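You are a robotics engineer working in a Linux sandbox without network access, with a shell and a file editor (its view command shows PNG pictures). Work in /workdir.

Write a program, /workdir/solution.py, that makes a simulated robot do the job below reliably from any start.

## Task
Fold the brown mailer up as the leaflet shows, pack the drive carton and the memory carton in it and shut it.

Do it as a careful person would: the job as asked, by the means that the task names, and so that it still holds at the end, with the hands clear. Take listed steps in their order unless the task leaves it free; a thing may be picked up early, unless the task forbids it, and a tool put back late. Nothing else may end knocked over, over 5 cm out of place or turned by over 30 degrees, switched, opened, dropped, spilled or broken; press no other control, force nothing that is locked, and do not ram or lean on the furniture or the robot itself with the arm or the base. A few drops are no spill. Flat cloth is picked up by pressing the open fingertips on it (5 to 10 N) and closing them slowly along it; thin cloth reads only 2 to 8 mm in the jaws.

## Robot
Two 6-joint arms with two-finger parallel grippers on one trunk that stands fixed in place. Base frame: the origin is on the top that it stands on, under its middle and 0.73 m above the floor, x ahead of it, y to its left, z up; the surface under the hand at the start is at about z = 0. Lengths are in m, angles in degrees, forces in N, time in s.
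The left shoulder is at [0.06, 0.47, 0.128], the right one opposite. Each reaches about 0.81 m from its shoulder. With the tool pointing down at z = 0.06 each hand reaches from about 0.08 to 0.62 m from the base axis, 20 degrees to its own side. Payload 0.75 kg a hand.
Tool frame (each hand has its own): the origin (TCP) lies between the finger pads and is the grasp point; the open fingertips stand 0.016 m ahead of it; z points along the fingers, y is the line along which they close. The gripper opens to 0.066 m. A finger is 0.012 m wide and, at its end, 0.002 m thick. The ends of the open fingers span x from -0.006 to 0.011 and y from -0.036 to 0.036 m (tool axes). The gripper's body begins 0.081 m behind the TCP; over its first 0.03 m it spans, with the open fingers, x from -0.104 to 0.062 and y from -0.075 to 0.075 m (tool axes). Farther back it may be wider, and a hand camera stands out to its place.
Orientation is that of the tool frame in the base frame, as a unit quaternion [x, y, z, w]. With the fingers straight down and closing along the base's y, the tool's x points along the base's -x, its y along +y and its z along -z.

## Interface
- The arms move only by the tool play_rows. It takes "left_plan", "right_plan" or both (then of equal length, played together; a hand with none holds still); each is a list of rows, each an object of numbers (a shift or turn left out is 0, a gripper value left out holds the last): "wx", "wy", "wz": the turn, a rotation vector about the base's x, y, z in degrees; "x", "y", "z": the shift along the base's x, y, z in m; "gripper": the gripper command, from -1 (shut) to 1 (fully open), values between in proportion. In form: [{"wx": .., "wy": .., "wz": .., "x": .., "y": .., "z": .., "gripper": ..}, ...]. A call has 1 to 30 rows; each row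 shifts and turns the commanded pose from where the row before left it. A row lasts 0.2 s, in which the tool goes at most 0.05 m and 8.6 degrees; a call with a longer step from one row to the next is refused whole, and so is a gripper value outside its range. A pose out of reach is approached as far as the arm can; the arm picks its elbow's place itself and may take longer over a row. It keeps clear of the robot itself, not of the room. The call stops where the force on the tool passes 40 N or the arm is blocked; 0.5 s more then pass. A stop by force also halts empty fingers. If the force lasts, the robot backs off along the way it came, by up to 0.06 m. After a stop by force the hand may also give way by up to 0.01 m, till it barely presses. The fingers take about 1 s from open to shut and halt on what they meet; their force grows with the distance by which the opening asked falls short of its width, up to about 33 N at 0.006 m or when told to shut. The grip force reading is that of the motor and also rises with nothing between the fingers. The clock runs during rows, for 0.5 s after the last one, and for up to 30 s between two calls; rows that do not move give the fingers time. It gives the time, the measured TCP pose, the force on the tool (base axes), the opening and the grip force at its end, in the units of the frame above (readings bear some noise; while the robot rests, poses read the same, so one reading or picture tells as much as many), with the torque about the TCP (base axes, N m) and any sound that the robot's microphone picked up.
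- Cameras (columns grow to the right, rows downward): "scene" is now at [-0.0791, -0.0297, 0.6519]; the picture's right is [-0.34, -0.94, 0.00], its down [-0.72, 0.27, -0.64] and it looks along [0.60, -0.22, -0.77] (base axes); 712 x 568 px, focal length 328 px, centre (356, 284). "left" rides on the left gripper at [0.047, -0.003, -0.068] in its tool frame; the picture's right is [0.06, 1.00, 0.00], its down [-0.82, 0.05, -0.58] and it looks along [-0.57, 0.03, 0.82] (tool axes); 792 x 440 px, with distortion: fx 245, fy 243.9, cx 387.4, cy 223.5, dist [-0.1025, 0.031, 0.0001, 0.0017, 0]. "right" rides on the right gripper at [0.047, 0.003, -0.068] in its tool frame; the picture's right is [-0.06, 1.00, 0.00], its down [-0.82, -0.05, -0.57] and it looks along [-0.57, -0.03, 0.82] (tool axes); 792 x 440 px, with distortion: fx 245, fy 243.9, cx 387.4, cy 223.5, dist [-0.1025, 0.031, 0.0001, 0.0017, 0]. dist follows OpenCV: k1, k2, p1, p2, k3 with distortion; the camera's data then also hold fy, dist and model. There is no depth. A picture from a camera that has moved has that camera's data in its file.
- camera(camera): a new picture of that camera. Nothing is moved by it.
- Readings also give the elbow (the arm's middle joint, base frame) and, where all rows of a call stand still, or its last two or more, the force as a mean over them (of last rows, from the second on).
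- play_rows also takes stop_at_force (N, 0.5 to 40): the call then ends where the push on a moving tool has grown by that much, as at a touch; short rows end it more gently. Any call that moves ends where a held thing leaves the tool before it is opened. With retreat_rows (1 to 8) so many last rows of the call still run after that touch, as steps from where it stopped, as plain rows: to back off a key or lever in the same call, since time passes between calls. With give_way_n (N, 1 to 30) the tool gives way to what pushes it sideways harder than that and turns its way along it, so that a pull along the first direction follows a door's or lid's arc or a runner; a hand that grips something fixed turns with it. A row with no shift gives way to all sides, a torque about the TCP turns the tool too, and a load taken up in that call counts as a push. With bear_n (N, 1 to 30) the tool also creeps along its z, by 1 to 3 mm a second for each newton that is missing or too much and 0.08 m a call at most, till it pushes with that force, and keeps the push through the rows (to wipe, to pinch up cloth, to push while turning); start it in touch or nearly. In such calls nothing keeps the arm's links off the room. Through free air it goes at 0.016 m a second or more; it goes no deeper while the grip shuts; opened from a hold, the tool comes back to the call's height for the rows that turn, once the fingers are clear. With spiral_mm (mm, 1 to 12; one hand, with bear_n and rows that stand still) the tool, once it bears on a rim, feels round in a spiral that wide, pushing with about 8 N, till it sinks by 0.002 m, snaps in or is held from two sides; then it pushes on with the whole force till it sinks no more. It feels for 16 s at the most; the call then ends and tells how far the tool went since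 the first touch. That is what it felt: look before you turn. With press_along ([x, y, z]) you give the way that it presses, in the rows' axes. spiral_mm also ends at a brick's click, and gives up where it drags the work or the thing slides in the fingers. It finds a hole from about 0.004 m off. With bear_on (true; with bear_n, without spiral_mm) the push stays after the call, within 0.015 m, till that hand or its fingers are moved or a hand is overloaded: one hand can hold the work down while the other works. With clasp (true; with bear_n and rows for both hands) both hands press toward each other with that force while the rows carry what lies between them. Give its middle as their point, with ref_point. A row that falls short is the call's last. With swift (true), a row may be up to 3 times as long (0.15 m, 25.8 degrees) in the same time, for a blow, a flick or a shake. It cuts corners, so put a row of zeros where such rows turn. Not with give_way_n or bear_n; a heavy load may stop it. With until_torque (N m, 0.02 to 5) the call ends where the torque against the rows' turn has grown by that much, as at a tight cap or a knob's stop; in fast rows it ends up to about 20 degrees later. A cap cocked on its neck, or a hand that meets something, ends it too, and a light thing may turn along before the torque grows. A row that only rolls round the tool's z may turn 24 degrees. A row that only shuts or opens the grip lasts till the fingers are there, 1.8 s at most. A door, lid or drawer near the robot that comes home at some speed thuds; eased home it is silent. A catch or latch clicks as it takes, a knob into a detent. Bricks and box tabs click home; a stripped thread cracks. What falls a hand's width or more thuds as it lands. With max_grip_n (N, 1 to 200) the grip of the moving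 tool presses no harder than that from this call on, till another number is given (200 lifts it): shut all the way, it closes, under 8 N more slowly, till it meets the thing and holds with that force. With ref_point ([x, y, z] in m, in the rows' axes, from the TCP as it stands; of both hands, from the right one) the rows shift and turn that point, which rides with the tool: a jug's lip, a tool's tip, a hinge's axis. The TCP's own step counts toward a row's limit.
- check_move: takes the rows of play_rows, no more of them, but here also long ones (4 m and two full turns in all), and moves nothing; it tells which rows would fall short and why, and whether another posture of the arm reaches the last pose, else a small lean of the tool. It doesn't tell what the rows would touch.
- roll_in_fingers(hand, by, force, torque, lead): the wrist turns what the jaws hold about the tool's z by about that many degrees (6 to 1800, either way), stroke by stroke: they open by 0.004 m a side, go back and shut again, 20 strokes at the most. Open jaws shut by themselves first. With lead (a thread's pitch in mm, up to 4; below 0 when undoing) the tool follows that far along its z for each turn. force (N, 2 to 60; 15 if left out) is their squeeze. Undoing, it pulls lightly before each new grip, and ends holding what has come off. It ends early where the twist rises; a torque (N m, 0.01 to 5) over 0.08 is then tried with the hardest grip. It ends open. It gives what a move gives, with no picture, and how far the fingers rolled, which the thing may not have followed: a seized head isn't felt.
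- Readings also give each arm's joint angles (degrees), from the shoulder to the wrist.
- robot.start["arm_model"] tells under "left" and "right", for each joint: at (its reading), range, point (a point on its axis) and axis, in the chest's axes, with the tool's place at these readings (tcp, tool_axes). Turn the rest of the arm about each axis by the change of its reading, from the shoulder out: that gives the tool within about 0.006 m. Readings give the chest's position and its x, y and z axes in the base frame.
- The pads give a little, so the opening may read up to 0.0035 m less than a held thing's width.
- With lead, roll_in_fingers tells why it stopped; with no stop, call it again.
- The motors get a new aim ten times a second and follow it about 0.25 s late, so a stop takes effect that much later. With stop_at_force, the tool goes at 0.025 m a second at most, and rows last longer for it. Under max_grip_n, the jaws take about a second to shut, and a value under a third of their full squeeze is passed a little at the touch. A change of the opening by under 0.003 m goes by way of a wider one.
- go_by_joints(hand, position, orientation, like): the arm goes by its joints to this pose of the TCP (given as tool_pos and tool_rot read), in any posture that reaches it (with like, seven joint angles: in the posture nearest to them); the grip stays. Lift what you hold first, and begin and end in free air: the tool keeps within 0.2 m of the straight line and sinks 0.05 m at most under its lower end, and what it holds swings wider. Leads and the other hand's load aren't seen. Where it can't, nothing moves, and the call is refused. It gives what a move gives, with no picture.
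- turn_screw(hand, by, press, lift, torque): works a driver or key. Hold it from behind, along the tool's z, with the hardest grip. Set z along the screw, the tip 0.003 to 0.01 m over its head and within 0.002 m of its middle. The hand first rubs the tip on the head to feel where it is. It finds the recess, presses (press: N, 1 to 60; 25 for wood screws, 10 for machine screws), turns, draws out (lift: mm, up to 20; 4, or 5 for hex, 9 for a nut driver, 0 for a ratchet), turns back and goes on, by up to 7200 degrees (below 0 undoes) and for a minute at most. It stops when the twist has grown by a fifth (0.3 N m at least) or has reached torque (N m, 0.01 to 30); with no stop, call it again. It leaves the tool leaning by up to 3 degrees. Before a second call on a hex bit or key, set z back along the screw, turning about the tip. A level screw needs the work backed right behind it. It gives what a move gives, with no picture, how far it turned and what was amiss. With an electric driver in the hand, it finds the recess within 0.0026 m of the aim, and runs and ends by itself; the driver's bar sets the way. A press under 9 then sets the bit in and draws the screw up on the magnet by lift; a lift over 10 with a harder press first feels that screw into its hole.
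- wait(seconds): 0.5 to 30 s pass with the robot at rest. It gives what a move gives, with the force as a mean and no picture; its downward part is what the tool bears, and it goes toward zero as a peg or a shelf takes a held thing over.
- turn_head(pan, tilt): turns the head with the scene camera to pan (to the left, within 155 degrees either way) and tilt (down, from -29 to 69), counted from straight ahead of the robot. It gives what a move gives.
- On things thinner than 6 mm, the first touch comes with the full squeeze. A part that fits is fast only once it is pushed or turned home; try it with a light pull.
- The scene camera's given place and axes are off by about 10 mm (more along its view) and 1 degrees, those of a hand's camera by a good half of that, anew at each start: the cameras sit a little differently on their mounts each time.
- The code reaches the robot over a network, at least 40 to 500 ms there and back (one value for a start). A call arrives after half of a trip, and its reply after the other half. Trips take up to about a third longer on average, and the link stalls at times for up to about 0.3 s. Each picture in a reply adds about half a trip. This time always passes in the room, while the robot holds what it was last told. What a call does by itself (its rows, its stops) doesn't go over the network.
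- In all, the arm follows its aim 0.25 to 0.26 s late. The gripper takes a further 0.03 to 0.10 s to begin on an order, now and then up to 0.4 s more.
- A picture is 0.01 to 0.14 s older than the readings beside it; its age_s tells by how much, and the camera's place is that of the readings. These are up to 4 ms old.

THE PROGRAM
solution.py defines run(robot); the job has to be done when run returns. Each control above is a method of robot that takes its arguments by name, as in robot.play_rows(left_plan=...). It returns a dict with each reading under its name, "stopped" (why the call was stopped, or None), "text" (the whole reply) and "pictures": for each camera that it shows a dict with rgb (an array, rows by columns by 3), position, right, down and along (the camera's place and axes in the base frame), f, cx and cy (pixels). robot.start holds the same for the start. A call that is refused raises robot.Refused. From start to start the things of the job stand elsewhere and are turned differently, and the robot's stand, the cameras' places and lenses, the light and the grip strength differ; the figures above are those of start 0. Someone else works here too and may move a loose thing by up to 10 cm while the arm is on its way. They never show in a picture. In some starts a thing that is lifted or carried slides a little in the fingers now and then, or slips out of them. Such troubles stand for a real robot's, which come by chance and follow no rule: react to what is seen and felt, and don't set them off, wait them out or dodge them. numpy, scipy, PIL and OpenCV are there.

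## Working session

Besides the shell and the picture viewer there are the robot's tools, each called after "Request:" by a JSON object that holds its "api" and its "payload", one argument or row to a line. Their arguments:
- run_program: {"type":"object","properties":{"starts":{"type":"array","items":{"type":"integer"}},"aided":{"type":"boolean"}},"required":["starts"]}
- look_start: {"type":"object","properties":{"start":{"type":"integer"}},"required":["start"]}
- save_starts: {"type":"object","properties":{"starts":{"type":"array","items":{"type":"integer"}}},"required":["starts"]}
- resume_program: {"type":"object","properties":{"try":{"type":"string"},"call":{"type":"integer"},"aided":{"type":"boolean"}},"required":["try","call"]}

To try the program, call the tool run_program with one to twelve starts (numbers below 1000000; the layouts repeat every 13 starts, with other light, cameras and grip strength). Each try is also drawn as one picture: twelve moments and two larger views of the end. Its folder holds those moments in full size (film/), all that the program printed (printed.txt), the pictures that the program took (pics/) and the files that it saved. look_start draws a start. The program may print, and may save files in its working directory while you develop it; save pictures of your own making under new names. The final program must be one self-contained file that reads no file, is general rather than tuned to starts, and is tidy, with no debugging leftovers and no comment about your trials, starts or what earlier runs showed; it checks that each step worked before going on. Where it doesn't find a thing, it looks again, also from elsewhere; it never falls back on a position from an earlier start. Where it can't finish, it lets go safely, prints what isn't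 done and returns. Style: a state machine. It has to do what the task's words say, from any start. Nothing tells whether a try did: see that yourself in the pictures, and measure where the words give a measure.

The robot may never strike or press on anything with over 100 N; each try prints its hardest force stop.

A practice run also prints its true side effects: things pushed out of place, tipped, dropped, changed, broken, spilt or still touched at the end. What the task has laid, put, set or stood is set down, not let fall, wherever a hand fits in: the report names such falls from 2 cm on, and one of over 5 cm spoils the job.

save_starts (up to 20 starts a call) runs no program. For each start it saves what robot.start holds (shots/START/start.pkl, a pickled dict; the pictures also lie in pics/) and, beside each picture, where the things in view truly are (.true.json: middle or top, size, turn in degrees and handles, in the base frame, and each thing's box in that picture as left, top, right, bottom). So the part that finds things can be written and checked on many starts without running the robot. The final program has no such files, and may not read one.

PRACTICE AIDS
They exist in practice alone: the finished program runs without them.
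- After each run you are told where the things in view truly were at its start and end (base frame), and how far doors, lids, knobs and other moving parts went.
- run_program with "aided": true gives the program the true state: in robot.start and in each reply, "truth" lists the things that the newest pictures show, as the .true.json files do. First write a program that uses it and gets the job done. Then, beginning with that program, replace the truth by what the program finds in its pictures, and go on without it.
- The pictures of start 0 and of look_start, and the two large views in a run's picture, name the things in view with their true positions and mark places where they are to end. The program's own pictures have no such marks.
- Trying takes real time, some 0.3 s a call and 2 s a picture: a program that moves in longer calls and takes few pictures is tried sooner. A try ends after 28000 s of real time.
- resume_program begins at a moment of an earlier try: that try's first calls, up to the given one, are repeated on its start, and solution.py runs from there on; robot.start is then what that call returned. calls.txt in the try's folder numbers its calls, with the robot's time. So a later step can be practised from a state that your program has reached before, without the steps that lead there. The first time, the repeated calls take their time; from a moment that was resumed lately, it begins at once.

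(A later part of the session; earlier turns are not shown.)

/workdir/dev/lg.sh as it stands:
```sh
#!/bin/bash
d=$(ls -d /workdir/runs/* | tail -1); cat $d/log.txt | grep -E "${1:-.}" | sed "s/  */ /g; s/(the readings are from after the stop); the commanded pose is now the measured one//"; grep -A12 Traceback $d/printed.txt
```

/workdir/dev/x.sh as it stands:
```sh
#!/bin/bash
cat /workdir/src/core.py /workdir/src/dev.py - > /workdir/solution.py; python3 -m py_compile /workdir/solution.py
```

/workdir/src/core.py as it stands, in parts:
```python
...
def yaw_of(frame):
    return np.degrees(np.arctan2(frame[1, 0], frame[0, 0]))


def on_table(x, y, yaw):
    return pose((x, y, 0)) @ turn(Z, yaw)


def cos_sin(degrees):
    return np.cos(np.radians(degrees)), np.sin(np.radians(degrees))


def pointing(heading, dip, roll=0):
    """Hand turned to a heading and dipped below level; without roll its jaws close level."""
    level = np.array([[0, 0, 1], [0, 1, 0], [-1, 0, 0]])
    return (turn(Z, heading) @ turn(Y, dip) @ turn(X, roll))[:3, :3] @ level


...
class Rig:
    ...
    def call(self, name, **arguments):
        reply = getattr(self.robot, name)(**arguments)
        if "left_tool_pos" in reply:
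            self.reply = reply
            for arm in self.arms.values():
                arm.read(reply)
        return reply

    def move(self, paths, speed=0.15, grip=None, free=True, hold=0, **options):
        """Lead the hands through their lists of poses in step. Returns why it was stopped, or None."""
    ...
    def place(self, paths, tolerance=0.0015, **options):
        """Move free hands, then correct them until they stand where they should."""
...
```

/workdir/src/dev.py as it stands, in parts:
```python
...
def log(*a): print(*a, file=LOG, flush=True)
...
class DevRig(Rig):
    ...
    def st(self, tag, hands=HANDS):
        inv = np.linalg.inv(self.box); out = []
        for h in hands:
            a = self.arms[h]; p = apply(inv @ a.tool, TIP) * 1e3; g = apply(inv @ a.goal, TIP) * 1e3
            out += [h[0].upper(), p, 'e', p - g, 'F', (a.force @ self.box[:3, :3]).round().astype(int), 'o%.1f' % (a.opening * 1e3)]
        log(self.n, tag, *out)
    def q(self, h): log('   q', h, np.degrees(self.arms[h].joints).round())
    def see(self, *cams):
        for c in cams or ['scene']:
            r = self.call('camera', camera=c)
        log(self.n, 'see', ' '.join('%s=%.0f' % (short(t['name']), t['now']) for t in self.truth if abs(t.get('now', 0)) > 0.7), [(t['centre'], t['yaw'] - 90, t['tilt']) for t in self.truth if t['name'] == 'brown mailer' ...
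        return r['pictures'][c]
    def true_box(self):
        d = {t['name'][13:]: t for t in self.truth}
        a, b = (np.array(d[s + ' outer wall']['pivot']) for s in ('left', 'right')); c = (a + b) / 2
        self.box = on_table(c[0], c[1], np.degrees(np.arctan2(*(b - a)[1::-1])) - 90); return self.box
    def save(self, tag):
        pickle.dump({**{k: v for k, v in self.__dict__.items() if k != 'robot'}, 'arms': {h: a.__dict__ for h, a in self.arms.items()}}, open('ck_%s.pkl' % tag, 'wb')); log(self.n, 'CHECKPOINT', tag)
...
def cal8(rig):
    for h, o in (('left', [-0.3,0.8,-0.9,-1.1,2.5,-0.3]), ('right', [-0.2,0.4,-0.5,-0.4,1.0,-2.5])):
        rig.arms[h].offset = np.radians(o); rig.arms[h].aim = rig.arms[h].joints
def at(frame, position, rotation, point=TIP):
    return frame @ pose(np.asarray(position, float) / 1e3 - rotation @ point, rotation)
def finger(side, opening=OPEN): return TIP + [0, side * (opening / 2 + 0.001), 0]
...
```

Request:
{"api": "run_program", "payload": {
  "starts": [8],
  "aided": true
}}

```text
start 8: the program ran to its end; ended at 47 s after 42 calls; force stops 0; side effects: mailer is still touched; picture: runs/017_start8/film.png
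truly, at the start (base frame, m): brown mailer middle [0.331, 0.002, 0.002], turned 82.0 degrees; drive carton middle [0.315, -0.391, 0.013], turned 81.0 degrees; brown mailer inside top [0.327, 0.003, 0.003], turned 82.0 degrees; memory carton middle [0.216, -0.375, 0.013], turned 81.0 degrees; order tray middle [0.266, -0.383, 0.006], turned 81.0 degrees; brown mailer right inner wall middle [0.357, 0.2, 0.002], turned to 0.0 degrees (shut 90.0, open 0.0); brown mailer left inner wall middle [0.304, -0.195, 0.002], turned to 0.0 degrees (shut 90.0, open 0.0); brown mailer left wall top middle [0.309, -0.161, 0.002], turned to 0.0 degrees (shut 90.0, open 0.0); brown mailer right wall top middle [0.353, 0.166, 0.002], turned to 0.0 degrees (shut 90.0, open 0.0); brown mailer left outer wall middle [0.313, -0.127, 0.002], turned to -0.0 degrees (shut 90.0, open 0.0); brown mailer right outer wall middle [0.348, 0.131, 0.002], turned to -0.0 degrees (shut 90.0, open 0.0); brown mailer left front ear middle [0.403, -0.13, 0.002], turned to -0.0 degrees (shut 90.0, open 0.0); brown mailer right front ear middle [0.435, 0.11, 0.002], turned to -0.0 degrees (shut 90.0, open 0.0); brown mailer right back ear middle [0.259, 0.134, 0.002], turned to 0.0 degrees (shut 90.0, open 0.0); brown mailer left back ear middle [0.226, -0.106, 0.002], turned to 0.0 degrees (shut 90.0, open 0.0)
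truly, at the end (base frame, m): brown mailer middle [0.324, -0.001, 0.002], turned 78.0 degrees; drive carton middle [0.315, -0.391, 0.013], turned 81.0 degrees; brown mailer inside top [0.32, -0.001, 0.003], turned 78.0 degrees; memory carton middle [0.216, -0.375, 0.013], turned 81.0 degrees; brown mailer front wall middle [0.412, -0.021, 0.002], turned to 0.1 degrees (shut 90.0, open 0.0); brown mailer right outer wall middle [0.351, 0.126, 0.002], turned to 0.0 degrees (shut 90.0, open 0.0); brown mailer left front ear middle [0.385, -0.139, 0.002], turned to 0.2 degrees (shut 90.0, open 0.0); brown mailer right back ear middle [0.262, 0.136, 0.002], turned to 0.0 degrees (shut 90.0, open 0.0); brown mailer back wall middle [0.235, 0.018, 0.002], turned to 0.0 degrees (shut 90.0, open 0.0); brown mailer right wall top middle [0.359, 0.16, 0.002], turned to -0.0 degrees (shut 90.0, open 0.0); brown mailer left outer wall middle [0.296, -0.128, 0.002], turned to 0.5 degrees (shut 90.0, open 0.0); brown mailer right front ear middle [0.436, 0.098, 0.002], turned to 0.0 degrees (shut 90.0, open 0.0); brown mailer right inner wall middle [0.366, 0.193, 0.002], turned to -0.0 degrees (shut 90.0, open 0.0); brown mailer left wall top middle [0.289, -0.163, 0.002], turned to -0.0 degrees (shut 90.0, open 0.0); brown mailer right lid wing middle [0.171, 0.145, 0.002], turned to 0.0 degrees (shut 90.0, open 0.0); brown mailer lid middle [0.148, 0.037, 0.002], turned to -0.0 degrees (shut 90.0, open 0.0)
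truly, parts that move: brown mailer right inner wall turns from 90 (shut) to 0 (open) degrees: 0 at the start, 0 to 0 on the way, -0 at the end; brown mailer left inner wall turns from 90 (shut) to 0 (open) degrees: 0 at the start, 0 to 0 on the way, -0 at the end; brown mailer left wall top turns from 90 (shut) to 0 (open) degrees: 0 at the start, 0 to 0 on the way, -0 at the end; brown mailer right wall top turns from 90 (shut) to 0 (open) degrees: 0 at the start, 0 to 0 on the way, -0 at the end; brown mailer left outer wall turns from 90 (shut) to 0 (open) degrees: -0 at the start, -0 to 0.5 on the way, 0.5 at the end; brown mailer right outer wall turns from 90 (shut) to 0 (open) degrees: -0 at the start, -0 to -0 on the way, 0 at the end; brown mailer left front ear turns from 90 (shut) to 0 (open) degrees: -0 at the start, -0 to 0.2 on the way, 0.2 at the end; brown mailer right front ear turns from 90 (shut) to 0 (open) degrees: -0 at the start, -0 to -0 on the way, 0 at the end
```

```bash
cd /workdir; dev/lg.sh
```

```text
6 over L [-33.4 55.3 23.8] e [-3.4 0.3 -1.2] F [ 8 -8 -5] o0.1 R [ 97.3 -60.8 19.4] e [2.8 0.4 1.6] F [-1 -3 -2] o66.1
 q left [ 47. 17. 119. 77. 29. -107.]
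 q right [ 42. 40. 68. 16. 70. -47.]
7 land L [-25.5 52.9 7.9] e [ 4.5 -2.1 15.9] F [-6 5 17] o0.1 R [ 92.2 -61.9 8.9] e [-2.3 -0.6 5.1] F [4 5 6] o66.1
8 slide L [-25. 52.6 8. ] e [ 5. -2.4 16. ] F [-8 6 17] o0.1 R [ 89.9 -62.8 6.7] e [ 3.4 -1.6 2.9] F [20 19 0] o66.1
9 slide L [-24.6 52.8 8. ] e [ 5.4 -2.2 16. ] F [-6 4 16] o0.1 R [ 85.6 -64.5 6.9] e [ 5.1 -3.3 3.1] F [20 18 0] o66.1
10 slide L [-24.3 52.6 8. ] e [ 5.7 -2.4 16. ] F [-5 3 16] o0.1 R [ 79.9 -65.7 6.9] e [ 5.4 -4.5 3.1] F [20 18 -1] o66.1
12 see [([0.324, -0.001, 0.002], -12.0, 0)]
13 lift R [ 78.6 -66. 6.8] e [ 3.1 -4.7 0.2] F [ 6 3 -6] o66.1
14 see [([0.324, -0.001, 0.002], -12.0, 0)]
15 lift R [ 75. -62.5 12.2] e [-0.4 -1.2 3. ] F [-4 -7 -8] o66.1
16 see [([0.324, -0.001, 0.002], -12.0, 0)]
17 lift R [ 74.4 -62.6 14.4] e [-1.6 -1.4 1.5] F [ 1 1 -7] o66.1
18 see [([0.324, -0.001, 0.002], -12.0, 0)]
19 lift R [ 77.4 -63. 24.5] e [-0.8 -1.8 -0.4] F [ -3 -3 -10] o66.1
20 see [([0.324, -0.001, 0.002], -12.0, 0)]
21 lift R [ 68.9 -62.9 36.4] e [-3.3 -1.7 -2.1] F [12 16 -4] o66.1
22 see [([0.324, -0.001, 0.002], -12.0, 0)]
23 lift R [ 58.9 -61.2 44.8] e [-1.3 -0. -2.3] F [14 19 -3] o66.1
24 see [([0.324, -0.001, 0.002], -12.0, 0)]
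25 lift R [ 42.4 -60.8 46.8] e [-2.6 0.4 -0.6] F [15 20 0] o66.1
26 see [([0.324, -0.001, 0.002], -12.0, 0)]
27 lift R [ 23.9 -62.9 51.3] e [-1.6 -1.7 0.5] F [14 19 0] o66.1
28 see [([0.324, -0.001, 0.002], -12.0, 0)]
30 see [([0.324, -0.001, 0.002], -12.0, 0)]
31 top L [-23.7 51.8 8. ] e [ 6.3 -3.2 16. ] F [-2 1 16] o0.1 R [ 1.3 -62.8 37.9] e [-1.7 -1.6 -6.8] F [13 18 -1] o66.1
32 see [([0.324, -0.001, 0.002], -12.0, 0)]
34 see [([0.324, -0.001, 0.002], -12.0, 0)]
35 top L [-23.4 52. 8.1] e [ 6.6 -3. 16.1] F [-3 1 15] o0.1 R [-15.7 -64.6 19.6] e [-2.2 -3.4 -8.7] F [10 16 -2] o66.1
36 see [([0.324, -0.001, 0.002], -12.0, 0)]
38 see [([0.324, -0.001, 0.002], -12.0, 0)]
38 CHECKPOINT a
39 top L [-23.3 52.1 8. ] e [ 6.7 -2.9 16. ] F [-2 1 15] o0.1 R [-22.1 -62. 9.9] e [-2.9 -0.8 -0.6] F [5 6 9] o66.0
40 see [([0.324, -0.001, 0.002], -12.0, 0)]
42 see [([0.324, -0.001, 0.002], -12.0, 0)]
```

```bash
cd /workdir; dev/x.sh <<'E'
def run(robot):
    g=DevRig(robot); cal8(g); g.call('turn_head',pan=0,tilt=60)
    g.box=B=on_table(.331,.002,-7.7)
    RL=pointing(-80,55); RD=pointing(80,55)
    def both(B,z): return {'left':at(B,(0,75,z),RL),'right':at(B,(0,-75,z),RD)}
    g.move({'left':at(B,(0,200,200),pointing(-60,70)),'right':at(B,(0,-200,200),pointing(60,70))},grip={'left':0,'right':0})
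    for z,goal in ((0,(.30,0,-4)),(-6,(.27,0,0)),(-3,(.27,.03,8)),(-3,(.28,0,0))):
        g.place(both(B,25)); g.move(both(B,z),speed=.04); g.st('land'); g.box=B=on_table(*goal)
        g.move(both(B,z),speed=.04,free=False); g.st('drag'); g.move(both(B,25),speed=.04,free=False); g.see(); B=g.true_box(); log(B[:2,3]*1e3,yaw_of(B))
    g.save('a')
    RL=pointing(-60,45); RR=pointing(180,78,-90); lo=finger(1)
    g.place({'left':[at(B,(-40,-20,25),RL)],'right':[at(B,(50,-150,100),pointing(120,70,-60)),at(B,(128,-35,60),RR,lo),at(B,(128,-35,12),RR,lo)]},grip={'right':.066}); g.st('over'); g.q('left'); g.q('right')
    g.move({'left':at(B,(-40,-20,-8),RL),'right':at(B,(128,-35,-2),RR,lo)},speed=.04); g.st('land')
    for x in (120,114,108):
        g.move({'right':at(B,(x,-35,-2),RR,lo)},speed=.03,free=False); g.st('slide'); 
    g.see('right','scene')
    def P(a,r): c,s=cos_sin(a); return at(B,(59+r*c,-35,r*s),RR,lo)
    for a,r in ((1,50),(4,50),(8,51)):
        g.move({'right':P(a,r)},speed=.005,free=False); g.st('lift',['right']); g.see()
    for a,r in ((20,56),(35,57),(50,54),(65,46),(90,45)):
        g.move({'right':P(a,r)},speed=.03,free=False); g.st('lift',['right']); g.see()
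    g.move({'right':[P(60,45),P(20,50)]},speed=.05); g.see()
    g.save('b')
E
```

```text
(no output)
```

Request:
{"api": "run_program", "payload": {
  "starts": [8],
  "aided": true
}}

```text
start 8: the program ran to its end; ended at 122 s after 67 calls; force stops 0; side effects: mailer left side is still touched; picture: runs/018_start8/film.png
truly, at the start (base frame, m): brown mailer middle [0.331, 0.002, 0.002], turned 82.0 degrees; drive carton middle [0.315, -0.391, 0.013], turned 81.0 degrees; brown mailer inside top [0.327, 0.003, 0.003], turned 82.0 degrees; memory carton middle [0.216, -0.375, 0.013], turned 81.0 degrees; order tray middle [0.266, -0.383, 0.006], turned 81.0 degrees; brown mailer right inner wall middle [0.357, 0.2, 0.002], turned to 0.0 degrees (shut 90.0, open 0.0); brown mailer left inner wall middle [0.304, -0.195, 0.002], turned to 0.0 degrees (shut 90.0, open 0.0); brown mailer left wall top middle [0.309, -0.161, 0.002], turned to 0.0 degrees (shut 90.0, open 0.0); brown mailer right wall top middle [0.353, 0.166, 0.002], turned to 0.0 degrees (shut 90.0, open 0.0); brown mailer left outer wall middle [0.313, -0.127, 0.002], turned to -0.0 degrees (shut 90.0, open 0.0); brown mailer right outer wall middle [0.348, 0.131, 0.002], turned to -0.0 degrees (shut 90.0, open 0.0); brown mailer left front ear middle [0.403, -0.13, 0.002], turned to -0.0 degrees (shut 90.0, open 0.0); brown mailer right front ear middle [0.435, 0.11, 0.002], turned to -0.0 degrees (shut 90.0, open 0.0); brown mailer right back ear middle [0.259, 0.134, 0.002], turned to 0.0 degrees (shut 90.0, open 0.0); brown mailer left back ear middle [0.226, -0.106, 0.002], turned to 0.0 degrees (shut 90.0, open 0.0)
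truly, at the end (base frame, m): brown mailer middle [0.266, -0.004, 0.002], turned 88.0 degrees; drive carton middle [0.315, -0.391, 0.013], turned 81.0 degrees; brown mailer inside top [0.262, -0.004, 0.003], turned 88.0 degrees; memory carton middle [0.216, -0.375, 0.013], turned 81.0 degrees; brown mailer left outer wall middle [0.262, -0.134, 0.002], turned to 0.0 degrees (shut 90.0, open 0.0); brown mailer left wall top middle [0.261, -0.169, 0.002], turned to 0.7 degrees (shut 90.0, open 0.0); brown mailer back wall middle [0.175, -0.001, 0.002], turned to -0.0 degrees (shut 90.0, open 0.0); brown mailer left front ear middle [0.351, -0.128, 0.002], turned to 0.2 degrees (shut 90.0, open 0.0); brown mailer left inner wall middle [0.26, -0.203, 0.002], turned to 0.1 degrees (shut 90.0, open 0.0); brown mailer left back ear middle [0.173, -0.123, 0.002], turned to 0.2 degrees (shut 90.0, open 0.0); brown mailer lid middle [0.086, 0.001, 0.002], turned to -0.0 degrees (shut 90.0, open 0.0); brown mailer right back ear middle [0.18, 0.12, 0.002], turned to 0.0 degrees (shut 90.0, open 0.0); brown mailer front wall middle [0.356, -0.007, 0.002], turned to 0.2 degrees (shut 90.0, open 0.0); brown mailer left lid wing middle [0.083, -0.109, 0.002], turned to 0.0 degrees (shut 90.0, open 0.0); brown mailer right outer wall middle [0.269, 0.126, 0.002], turned to -0.0 degrees (shut 90.0, open 0.0); brown mailer right lid wing middle [0.089, 0.111, 0.002], turned to 0.2 degrees (shut 90.0, open 0.0)
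truly, parts that move: brown mailer right inner wall turns from 90 (shut) to 0 (open) degrees: 0 at the start, 0 to 0 on the way, 0 at the end; brown mailer left inner wall turns from 90 (shut) to 0 (open) degrees: 0 at the start, 0 to 0.1 on the way, 0.1 at the end; brown mailer left wall top turns from 90 (shut) to 0 (open) degrees: 0 at the start, 0 to 0.7 on the way, 0.7 at the end; brown mailer right wall top turns from 90 (shut) to 0 (open) degrees: 0 at the start, 0 to 0 on the way, -0 at the end; brown mailer left outer wall turns from 90 (shut) to 0 (open) degrees: -0 at the start, -0.1 to 0.1 on the way, 0 at the end; brown mailer right outer wall turns from 90 (shut) to 0 (open) degrees: -0 at the start, -0 to 0.1 on the way, -0 at the end; brown mailer left front ear turns from 90 (shut) to 0 (open) degrees: -0 at the start, -0 to 0.2 on the way, 0.2 at the end; brown mailer right front ear turns from 90 (shut) to 0 (open) degrees: -0 at the start, -0 to -0 on the way, 0 at the end
```

```bash
cd /workdir; dev/lg.sh
```

```text
8 land L [ 0.5 72.9 7.1] e [ 0.5 -2.1 7.1] F [-2 6 14] o0.1 R [ -0.4 -73.1 6.7] e [-0.4 1.9 6.7] F [ 2 -1 10] o0.2
9 drag L [ 5.9 72.4 8. ] e [ 5.9 -2.6 8. ] F [11 -5 1] o0.1 R [ 3.4 -74.1 6.9] e [3.4 0.9 6.9] F [11 10 -2] o0.2
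11 see [([0.309, -0.001, 0.002], -7.0, 0)]
[309.5 -1.5] -6.7268840490013275
17 land L [ 1.3 73.3 7.1] e [ 1.3 -1.7 13.1] F [-3 4 18] o0.1 R [ -0.6 -73.9 6.8] e [-0.6 1.1 12.8] F [ -1 -11 19] o0.2
18 drag L [14.1 74.4 8.3] e [14.1 -0.6 14.3] F [12 -4 5] o0.1 R [ 7.4 -74.3 7.2] e [ 7.4 0.7 13.2] F [10 5 5] o0.2
20 see [([0.282, 0.0, 0.002], -4.0, 0)]
[282.5 0. ] -3.794672268315764
24 land L [-0.2 74.2 7.5] e [-0.2 -0.8 10.5] F [-4 7 17] o0.1 R [ 0.6 -74.4 6.7] e [0.6 0.6 9.7] F [-1 -4 13] o0.2
25 drag L [ 5.8 71.1 8.6] e [ 5.8 -3.9 11.6] F [ 9 -9 1] o0.1 R [ 5. -74.8 6.9] e [5. 0.2 9.9] F [ -8 -11 13] o0.2
27 see [([0.276, 0.022, 0.002], 4.0, 0)]
[276. 22.] 3.5035316447844593
33 land L [ 0.8 72.6 8.1] e [ 0.8 -2.4 11.1] F [-9 18 18] o0.1 R [ -1.8 -74. 6.8] e [-1.8 1. 9.8] F [ 0 -2 15] o0.2
34 drag L [ 5.2 69.2 7.8] e [ 5.2 -5.8 10.8] F [-9 12 10] o0.1 R [ -0.6 -71.2 6.9] e [-0.6 3.8 9.9] F [ 8 13 0] o0.2
36 see [([0.282, 0.003, 0.002], 1.0, 0)]
[282. 3.] 0.5846305207051614
36 CHECKPOINT a
37 !! ["left hand out of reach, approached as far as the arm can: row 11 (row 11: the arm can't take that pose from this posture; short by 0.005 m and 1.0 degrees)"]
42 !! ["left hand out of reach, approached as far as the arm can: row 2 (row 2: the arm can't take that pose from this posture; short by 0.021 m and 7.0 degrees)"]
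42 over L [-76. -28.4 17. ] e [-36. -8.4 -8. ] F [ 2 -5 -4] o0.1 R [ 25.4 -136.5 4.1] e [ -71.4 -100.7 -14.5] F [14 10 18] o65.9
 q left [ 73. 20. 116. -104. -0. 95.]
 q right [ 50. 24. 99. 8. 61. -130.]
43 !! ["left hand out of reach, approached as far as the arm can: row 2 (row 2: the arm can't take that pose from this posture; short by 0.018 m and 5.0 degrees)"]
43 land L [-77.2 -32.5 20.4] e [-37.2 -12.5 28.4] F [-3 9 5] o0.1 R [ 32.4 -136.6 5. ] e [ -64.3 -100.7 0.3] F [17 8 21] o65.7
44 slide L [-77.1 -33.3 21.3] e [-37.1 -13.3 29.3] F [-2 5 4] o0.1 R [ 21. -131. 5.3] e [-67.8 -95.1 0.6] F [ -7 -16 6] o66.0
45 slide L [-76.8 -33.9 21.6] e [-36.8 -13.9 29.6] F [-1 4 3] o0.1 R [ 18.8 -126.9 5. ] e [-64. -91. 0.3] F [ -5 -13 7] o66.0
46 slide L [-76.6 -34. 21.5] e [-36.6 -14. 29.5] F [0 3 3] o0.1 R [ 15.1 -122.3 5. ] e [-61.6 -86.5 0.4] F [ -8 -15 7] o66.0
48 see [([0.268, -0.006, 0.002], -1.0, 0)]
49 lift R [ 11.4 -119.8 5.1] e [-66.4 -83.9 -2.4] F [5 7 7] o66.0
50 see [([0.266, -0.004, 0.002], -2.0, 0)]
51 lift R [ 10.4 -120.7 5.5] e [-67.2 -84.9 -4.6] F [-1 -1 -3] o66.0
52 see [([0.266, -0.004, 0.002], -2.0, 0)]
53 lift R [ 9.8 -121.4 5.9] e [-68.5 -85.5 -7.8] F [ 8 10 -1] o66.0
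54 see [([0.266, -0.004, 0.002], -2.0, 0)]
55 lift R [ 9.4 -125.2 14.9] e [-71. -89.3 -10.9] F [ 6 11 -6] o66.0
56 see [([0.266, -0.004, 0.002], -2.0, 0)]
57 lift R [ 0.9 -127.7 22.5] e [-73.5 -91.9 -16.9] F [ 1 1 -9] o66.0
58 see [([0.266, -0.004, 0.002], -2.0, 0)]
59 lift R [ -4.4 -119.8 31.9] e [-66.8 -84. -16.1] F [ -1 -3 -10] o66.0
60 see [([0.266, -0.004, 0.002], -2.0, 0)]
61 lift R [ -11.1 -108.4 39.4] e [-58.2 -72.6 -9. ] F [ 0 -2 -5] o66.0
62 see [([0.266, -0.004, 0.002], -2.0, 0)]
63 lift R [-23.6 -96.5 47.1] e [-51.2 -60.8 -4.6] F [-4 -7 -6] o66.0
64 see [([0.266, -0.004, 0.002], -2.0, 0)]
67 see [([0.266, -0.004, 0.002], -2.0, 0)]
67 CHECKPOINT b
```

```bash
cd /workdir; ls; ls dev runs src
```

```text
__pycache__
dev
pics
runs
shots
solution.py
src
start0
dev:
an1.py
cal1.py
cal2.py
cal2_011_start10.pkl
cal2_011_start8.pkl
cal3.py
cal_011_start10.pkl
cal_011_start8.pkl
fit0.py
fit1.py
fr1.pkl
fr1.py
fr2.py
gen_cal.py
geo.py
kin.py
lg.sh
lib0.py
m.py
mk.sh
mos.npy
rect.py
tips.py
x.sh

runs:
002_start0
003_start0
004_start0
005_start8
006_start8
007_start8
008_start8
009_start8
010_start8
011_start10
011_start8
012_start8
013_start8
014_start8
015_start8
016_start8
017_start8
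018_start8

src:
core.py
dev.py
```

```bash
cd /workdir; cat src/core.py; cat src/dev.py; cat dev/x.sh dev/lg.sh dev/m.py
```

```text
"""Folds a flat mailer into a box, packs two cartons in it and shuts it, with two arms."""
import cv2
import numpy as np
from scipy.ndimage import map_coordinates
from scipy.optimize import least_squares
from scipy.spatial.transform import Rotation

HANDS = ("left", "right")
X, Y, Z = np.eye(3)


class Failed(Exception):
    """A step did not do what it should."""


# ---------------------------------------------------------------- poses (4 x 4 matrices)

def spin(vector):
    """Rotation matrix of a rotation vector in radians."""
    return cv2.Rodrigues(np.asarray(vector, float))[0]


def spin_of(matrix):
    return Rotation.from_matrix(matrix).as_rotvec()


def pose(position=(0, 0, 0), rotation=np.eye(3)):
    result = np.eye(4)
    result[:3, :3], result[:3, 3] = rotation, position
    return result


def turn(axis, degrees, point=(0, 0, 0)):
    """Turn about an axis through a point."""
    rotation = spin(np.radians(degrees) * np.asarray(axis, float))
    return pose(point - rotation @ point, rotation)


def apply(frame, points):
    return np.asarray(points, float) @ frame[:3, :3].T + frame[:3, 3]


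def yaw_of(frame):
    return np.degrees(np.arctan2(frame[1, 0], frame[0, 0]))


def on_table(x, y, yaw):
    return pose((x, y, 0)) @ turn(Z, yaw)


def cos_sin(degrees):
    return np.cos(np.radians(degrees)), np.sin(np.radians(degrees))


def pointing(heading, dip, roll=0):
    """Hand turned to a heading and dipped below level; without roll its jaws close level."""
    level = np.array([[0, 0, 1], [0, 1, 0], [-1, 0, 0]])
    return (turn(Z, heading) @ turn(Y, dip) @ turn(X, roll))[:3, :3] @ level


def between(a, b, share, point):
    """Pose on the way from a to b, along which the given tool point runs straight."""
    rotation = spin(share * spin_of(b[:3, :3] @ a[:3, :3].T)) @ a[:3, :3]
    return pose(apply(a, point) * (1 - share) + apply(b, point) * share - rotation @ point, rotation)


# ---------------------------------------------------------------- arms

TIP = np.array([0.003, 0, 0.016])
OPEN = 0.066


class Arm:
    """Kinematics of one arm, with the errors of its readings and the lag of its soft joints."""
    JOINTS = [0, 1, 3, 4, 5, 6]
    FRICTION = np.radians([0.15, 0.8, 0.65, 0.25, 0.3, 0.15])

    def __init__(self, hand, start):
        model, self.hand = start["arm_model"][hand], hand
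        chest = pose(start["chest position"], np.transpose(start["chest axes"]))
        axes = np.array(model["axis"], float)[self.JOINTS] @ chest[:3, :3].T
        self.axes = axes / np.linalg.norm(axes, axis=1)[:, None]
        self.points = apply(chest, np.array(model["point"])[self.JOINTS])
        self.zero = np.radians(model["at"])[self.JOINTS]
        self.range = np.radians(model["range"])[self.JOINTS]
        self.rest = chest @ pose(model["tcp"], Rotation.from_matrix(np.transpose(model["tool_axes"])).as_matrix())
        self.offset = np.zeros(6)       # true joint angles less the read ones
        self.lag = np.zeros(6)          # read joint angles less the commanded ones, friction aside
        self.sense = np.zeros(6)        # the way each joint last turned
        self.read(start)
        self.command = self.reading
        self.aim = self.joints

    def chain(self, joints):
        """Tool pose and Jacobian."""
        frame, axes, points = np.eye(4), [], []
        for axis, point, angle in zip(self.axes, self.points, joints - self.zero):
            axes.append(frame[:3, :3] @ axis)
            points.append(apply(frame, point))
            frame = frame @ turn(axis, np.degrees(angle), point)
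        frame = frame @ self.rest
        return frame, np.c_[np.cross(axes, frame[:3, 3] - points), axes].T

    def solve(self, goal, joints):
        """Joint angles near the given ones that bring the tool to the goal."""
        for _ in range(30):
            frame, jacobian = self.chain(joints)
            error = np.r_[goal[:3, 3] - frame[:3, 3], spin_of(goal[:3, :3] @ frame[:3, :3].T)]
            if np.abs(error).max() < 2e-5:
                break
            step = np.linalg.solve(jacobian.T @ jacobian + 1e-5 * np.eye(6), jacobian.T @ error)
            joints = np.clip(joints + step / max(1, np.abs(step).max() / 0.4), *self.range.T)
        return joints

    def read(self, reply):
        hand = self.hand
        self.reading = pose(reply[hand + "_tool_pos"], Rotation.from_quat(reply[hand + "_tool_rot"]).as_matrix())
        self.read_joints = self.solve(self.reading, np.radians(reply[hand + "_joint angles"])[self.JOINTS])
        self.opening = reply[hand + "_opening"]
        self.force = np.array(reply[hand + "_wrist_force"])

    @property
    def joints(self):
        return self.read_joints + self.offset

    @property
    def tool(self):
        return self.chain(self.joints)[0]

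    @property
    def goal(self):
        return self.chain(self.aim)[0]

    def learn_lag(self):
        """Take the present shortfall of a free hand as the lag to be made up for."""
        commanded = self.solve(self.command, self.read_joints)
        self.lag = self.read_joints - commanded + self.FRICTION * self.sense
        self.aim = self.joints

    def row_to(self, goal, haste):
        """The next row of a plan: it leads the goal by the lag and the friction."""
        joints = self.solve(goal, self.aim)
        self.sense = np.clip(self.sense + np.clip((joints - self.aim) / np.radians(0.12), -haste, haste), -1, 1)
        self.aim = joints
        command = self.chain(joints - self.offset - self.lag + self.FRICTION * self.sense)[0]
        shift = command[:3, 3] - self.command[:3, 3]
        twist = np.degrees(spin_of(command[:3, :3] @ self.command[:3, :3].T))
        shift /= max(1, np.linalg.norm(shift) / 0.049)
        twist /= max(1, np.linalg.norm(twist) / 8.5)
        self.command = pose(self.command[:3, 3] + shift, spin(np.radians(twist)) @ self.command[:3, :3])
        return dict(zip(("x", "y", "z", "wx", "wy", "wz"), map(float, np.r_[shift, twist])))


class Rig:
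    """Both arms, moved in true coordinates."""

    def __init__(self, robot):
        self.robot = robot
        self.arms = {hand: Arm(hand, robot.start) for hand in HANDS}
        self.reply = robot.start

    def call(self, name, **arguments):
        reply = getattr(self.robot, name)(**arguments)
        if "left_tool_pos" in reply:
            self.reply = reply
            for arm in self.arms.values():
                arm.read(reply)
        return reply

    def move(self, paths, speed=0.15, grip=None, free=True, hold=0, **options):
        """Lead the hands through their lists of poses in step. Returns why it was stopped, or None."""
        grip = grip or {}
        paths = {hand: list(path) if isinstance(path, list) else [path] for hand, path in paths.items()}
        for hand in paths:
            if free is True or hand in (free or ()):
                self.arms[hand].learn_lag()
        last = {hand: self.arms[hand].goal for hand in paths}
        plans = {hand: [] for hand in {*paths, *grip}}
        for index in range(max(map(len, paths.values()), default=0)):
            goals = {hand: path[min(index, len(path) - 1)] for hand, path in paths.items()}
            shift = max(np.linalg.norm(apply(goals[hand], TIP) - apply(last[hand], TIP)) for hand in paths)
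            twist = max(np.linalg.norm(spin_of(goals[hand][:3, :3] @ last[hand][:3, :3].T)) for hand in paths)
            count = int(max(shift / (0.2 * speed), np.degrees(twist) / min(6.5, 2 + 40 * speed))) + 1
            for step in range(1, count + 1):
                for hand in paths:
                    goal = between(last[hand], goals[hand], step / count, TIP)
                    plans[hand].append(self.arms[hand].row_to(goal, haste=40 * speed))
            last = goals
        length = max(max(map(len, plans.values())) + hold, 1)
        for hand, plan in plans.items():
            plan += [{"x": 0.0} for _ in range(length - len(plan))]
            if hand in grip:
                plan[0]["gripper"] = float(2 * grip[hand] / OPEN - 1)
        for first in range(0, length, 30):
            rows = {hand + "_plan": plan[first:first + 30] for hand, plan in plans.items()}
            reply = self.call("play_rows", **rows, **options)
            if reply["stopped"]:
                for hand in plans:
                    arm = self.arms[hand]
                    arm.command, arm.aim = arm.reading, arm.joints
                return reply["stopped"]
        return None

    def miss(self, hand, goal):
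        return np.linalg.norm(apply(goal, TIP) - apply(self.arms[hand].tool, TIP))

    def place(self, paths, tolerance=0.0015, **options):
        """Move free hands, then correct them until they stand where they should."""
        stopped = self.move(paths, **options)
        goals = {hand: path[-1] if isinstance(path, list) else path for hand, path in paths.items()}
        for _ in range(4):
            off = {hand: goal for hand, goal in goals.items() if self.miss(hand, goal) > tolerance}
            if stopped or not off:
                break
            stopped = self.move(off)
        return stopped


# ---------------------------------------------------------------- DEV ONLY
import pickle, os, sys
np.set_printoptions(precision=1, suppress=True, linewidth=200)
LOG = open('log.txt', 'w')
def log(*a): print(*a, file=LOG, flush=True)
SHORT = {'front wall':'F','back wall':'B','lid':'Lid','tuck flap':'Flap'}
def short(n):
    n = n[13:]
    if n in SHORT: return SHORT[n]
    w = n.split(); s = {'left': 'r', 'right': 'l'}.get(w[0])
    return (s + '.' + {'inner wall':'in','wall top':'top','outer wall':'S','front ear':'fe','back ear':'be'}.get(' '.join(w[1:]), ' '.join(w[1:]))) if s else n
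class DevRig(Rig):
    n = 0; truth = []; box = np.eye(4)
    def call(self, name, **a):
        r = Rig.call(self, name, **a); self.n += 1
        if r.get('truth'): self.truth = r['truth']
        s = [l for l in r['text'].split('\n') if 'sound' in l or 'hear' in l or 'commanded' in l or 'reach' in l]
        if r['stopped'] or s: log(self.n, '!!', r['stopped'] or '', s if not r['stopped'] else [l for l in s if r['stopped'][:20] not in l])
        return r
    def st(self, tag, hands=HANDS):
        inv = np.linalg.inv(self.box); out = []
        for h in hands:
            a = self.arms[h]; p = apply(inv @ a.tool, TIP) * 1e3; g = apply(inv @ a.goal, TIP) * 1e3
            out += [h[0].upper(), p, 'e', p - g, 'F', (a.force @ self.box[:3, :3]).round().astype(int), 'o%.1f' % (a.opening * 1e3)]
        log(self.n, tag, *out)
    def q(self, h): log('   q', h, np.degrees(self.arms[h].joints).round())
    def see(self, *cams):
        for c in cams or ['scene']:
            r = self.call('camera', camera=c)
        log(self.n, 'see', ' '.join('%s=%.0f' % (short(t['name']), t['now']) for t in self.truth if abs(t.get('now', 0)) > 0.7), [(t['centre'], t['yaw'] - 90, t['tilt']) for t in self.truth if t['name'] == 'brown mailer'])
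        return r['pictures'][c]
    def true_box(self):
        d = {t['name'][13:]: t for t in self.truth}
        a, b = (np.array(d[s + ' outer wall']['pivot']) for s in ('left', 'right')); c = (a + b) / 2
        self.box = on_table(c[0], c[1], np.degrees(np.arctan2(*(b - a)[1::-1])) - 90); return self.box
    def save(self, tag):
        pickle.dump({**{k: v for k, v in self.__dict__.items() if k != 'robot'}, 'arms': {h: a.__dict__ for h, a in self.arms.items()}}, open('ck_%s.pkl' % tag, 'wb')); log(self.n, 'CHECKPOINT', tag)
    @classmethod
    def load(cls, robot, run, tag):
        import glob
        self = cls.__new__(cls); self.__dict__.update(pickle.load(open(glob.glob('/workdir/runs/%03d_*/ck_%s.pkl' % (run, tag))[0], 'rb'))); self.robot = robot
        for h, d in self.arms.items(): self.arms[h] = Arm.__new__(Arm); self.arms[h].__dict__.update(d)
        return self
def cal8(rig):
    for h, o in (('left', [-0.3,0.8,-0.9,-1.1,2.5,-0.3]), ('right', [-0.2,0.4,-0.5,-0.4,1.0,-2.5])):
        rig.arms[h].offset = np.radians(o); rig.arms[h].aim = rig.arms[h].joints
def at(frame, position, rotation, point=TIP):
    return frame @ pose(np.asarray(position, float) / 1e3 - rotation @ point, rotation)
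def finger(side, opening=OPEN): return TIP + [0, side * (opening / 2 + 0.001), 0]
def Fw(a, s=1): return turn(-s * Y, a, np.array([s * 59, 0, 1.5]))
def Ear(a, e, s=1, side=-1): return Fw(a, s) @ turn(side * X, e, np.array([0, side * 95, 1.5]))
def Sw(a, side=-1): return turn(side * X, a, np.array([0, side * 98, 1.5]))
def Roll(a, r, side=-1): return Sw(a, side) @ turn(side * X, r / 2, np.array([0, side * 161, 1.5])) @ turn(side * X, r / 2, np.array([0, side * 168, 1.5]))
#!/bin/bash
cat /workdir/src/core.py /workdir/src/dev.py - > /workdir/solution.py; python3 -m py_compile /workdir/solution.py
#!/bin/bash
d=$(ls -d /workdir/runs/* | tail -1); cat $d/log.txt | grep -E "${1:-.}" | sed "s/  */ /g; s/(the readings are from after the stop); the commanded pose is now the measured one//"; grep -A12 Traceback $d/printed.txt
#!/usr/bin/env python3
"""montage: m.py run cols scale names...  (name may end in :x0,y0,x1,y1)"""
import sys,glob
from PIL import Image,ImageDraw
run=sorted(glob.glob('/workdir/runs/*'))[-1] if sys.argv[1]=='-' else glob.glob('/workdir/runs/%03d_*'%int(sys.argv[1]))[0]
cols=int(sys.argv[2]); sc=float(sys.argv[3]); ims=[]
allf=sorted(glob.glob(run+'/pics/*.png'))
for a in sys.argv[4:]:
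    n,_,box=a.partition(':')
    if n[0] in 'slr' :
        cam={'s':'scene','l':'left','r':'right'}[n[0]]; fs=[f for f in allf if f.endswith(cam+'.png') and '/000_' not in f]
        if len(n)>1:
            if '~' in n: i,j=n[1:].split('~'); fs=fs[int(i) if i else None:int(j) if j else None]
            else: fs=[fs[int(n[1:])]]
    else: fs=glob.glob(run+'/pics/%03d_*.png'%int(n))
    for f in fs:
        im=Image.open(f).convert('RGB')
        if box: im=im.crop(tuple(map(int,box.split(','))))
        im=im.resize((int(im.width*sc),int(im.height*sc)),Image.LANCZOS); ImageDraw.Draw(im).text((3,3),f.split('/')[-1][:-4],fill=(255,255,0)); ims.append(im)
w=max(i.width for i in ims); h=max(i.height for i in ims)
W=Image.new('RGB',(w*min(cols,len(ims)),h*((len(ims)+cols-1)//cols)))
for j,im in enumerate(ims): W.paste(im,(w*(j%cols),h*(j//cols)))
W.save('/workdir/pics/a.png'); print(W.size)
```

View /workdir/start0/pics/000_scene.png

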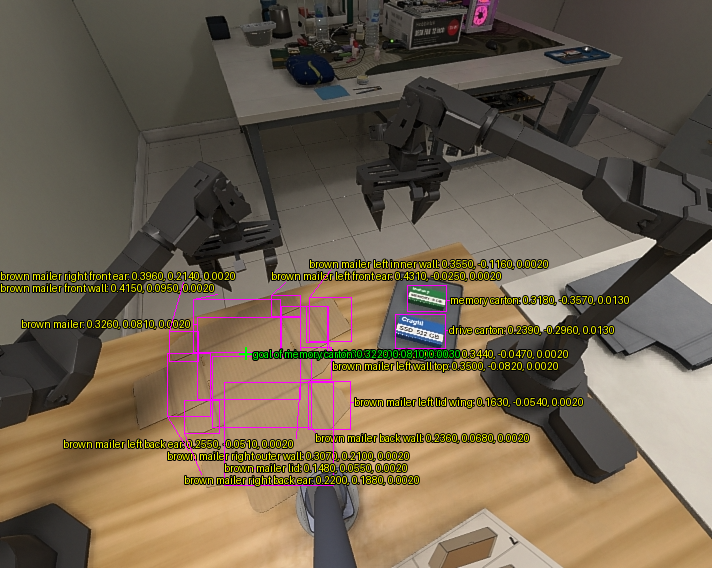

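```bash
cd /workdir; tail -n +290 solution.py | head -80; ls runs/018_start8 runs/018_start8/film; cat runs/018_start8/calls.txt | cut -c1-150 | tail -30; ls pics
```

```text
        g.move({'right':P(a,r)},speed=.005,free=False); g.st('lift',['right']); g.see()
    for a,r in ((20,56),(35,57),(50,54),(65,46),(90,45)):
        g.move({'right':P(a,r)},speed=.03,free=False); g.st('lift',['right']); g.see()
    g.move({'right':[P(60,45),P(20,50)]},speed=.05); g.see()
    g.save('b')
runs/018_start8:
calls.txt
ck_a.pkl
ck_b.pkl
film
film.png
log.txt
pics
printed.txt
solution.py

runs/018_start8/film:
00_0s.png
01_15s.png
02_25s.png
03_40s.png
04_52s.png
05_76s.png
06_82s.png
07_87s.png
08_93s.png
09_105s.png
10_113s.png
11_122s.png
38 47.0 s play_rows
39 51.8 s play_rows
40 55.4 s play_rows
41 59.8 s play_rows
42 61.6 s play_rows
43 64.0 s play_rows
44 67.9 s play_rows
45 71.9 s play_rows
46 75.9 s play_rows
47 76.0 s camera
48 76.2 s camera
49 81.7 s play_rows
50 81.9 s camera
51 87.3 s play_rows
52 87.4 s camera
53 92.8 s play_rows
54 93.0 s camera
55 97.1 s play_rows
56 97.2 s camera
57 101.3 s play_rows
58 101.4 s camera
59 105.2 s play_rows
60 105.4 s camera
61 109.2 s play_rows
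62 109.3 s camera
63 113.1 s play_rows
64 113.3 s camera
65 120.4 s play_rows
66 121.3 s play_rows
67 121.4 s camera
a.png
ov0.png
ov1.png
```

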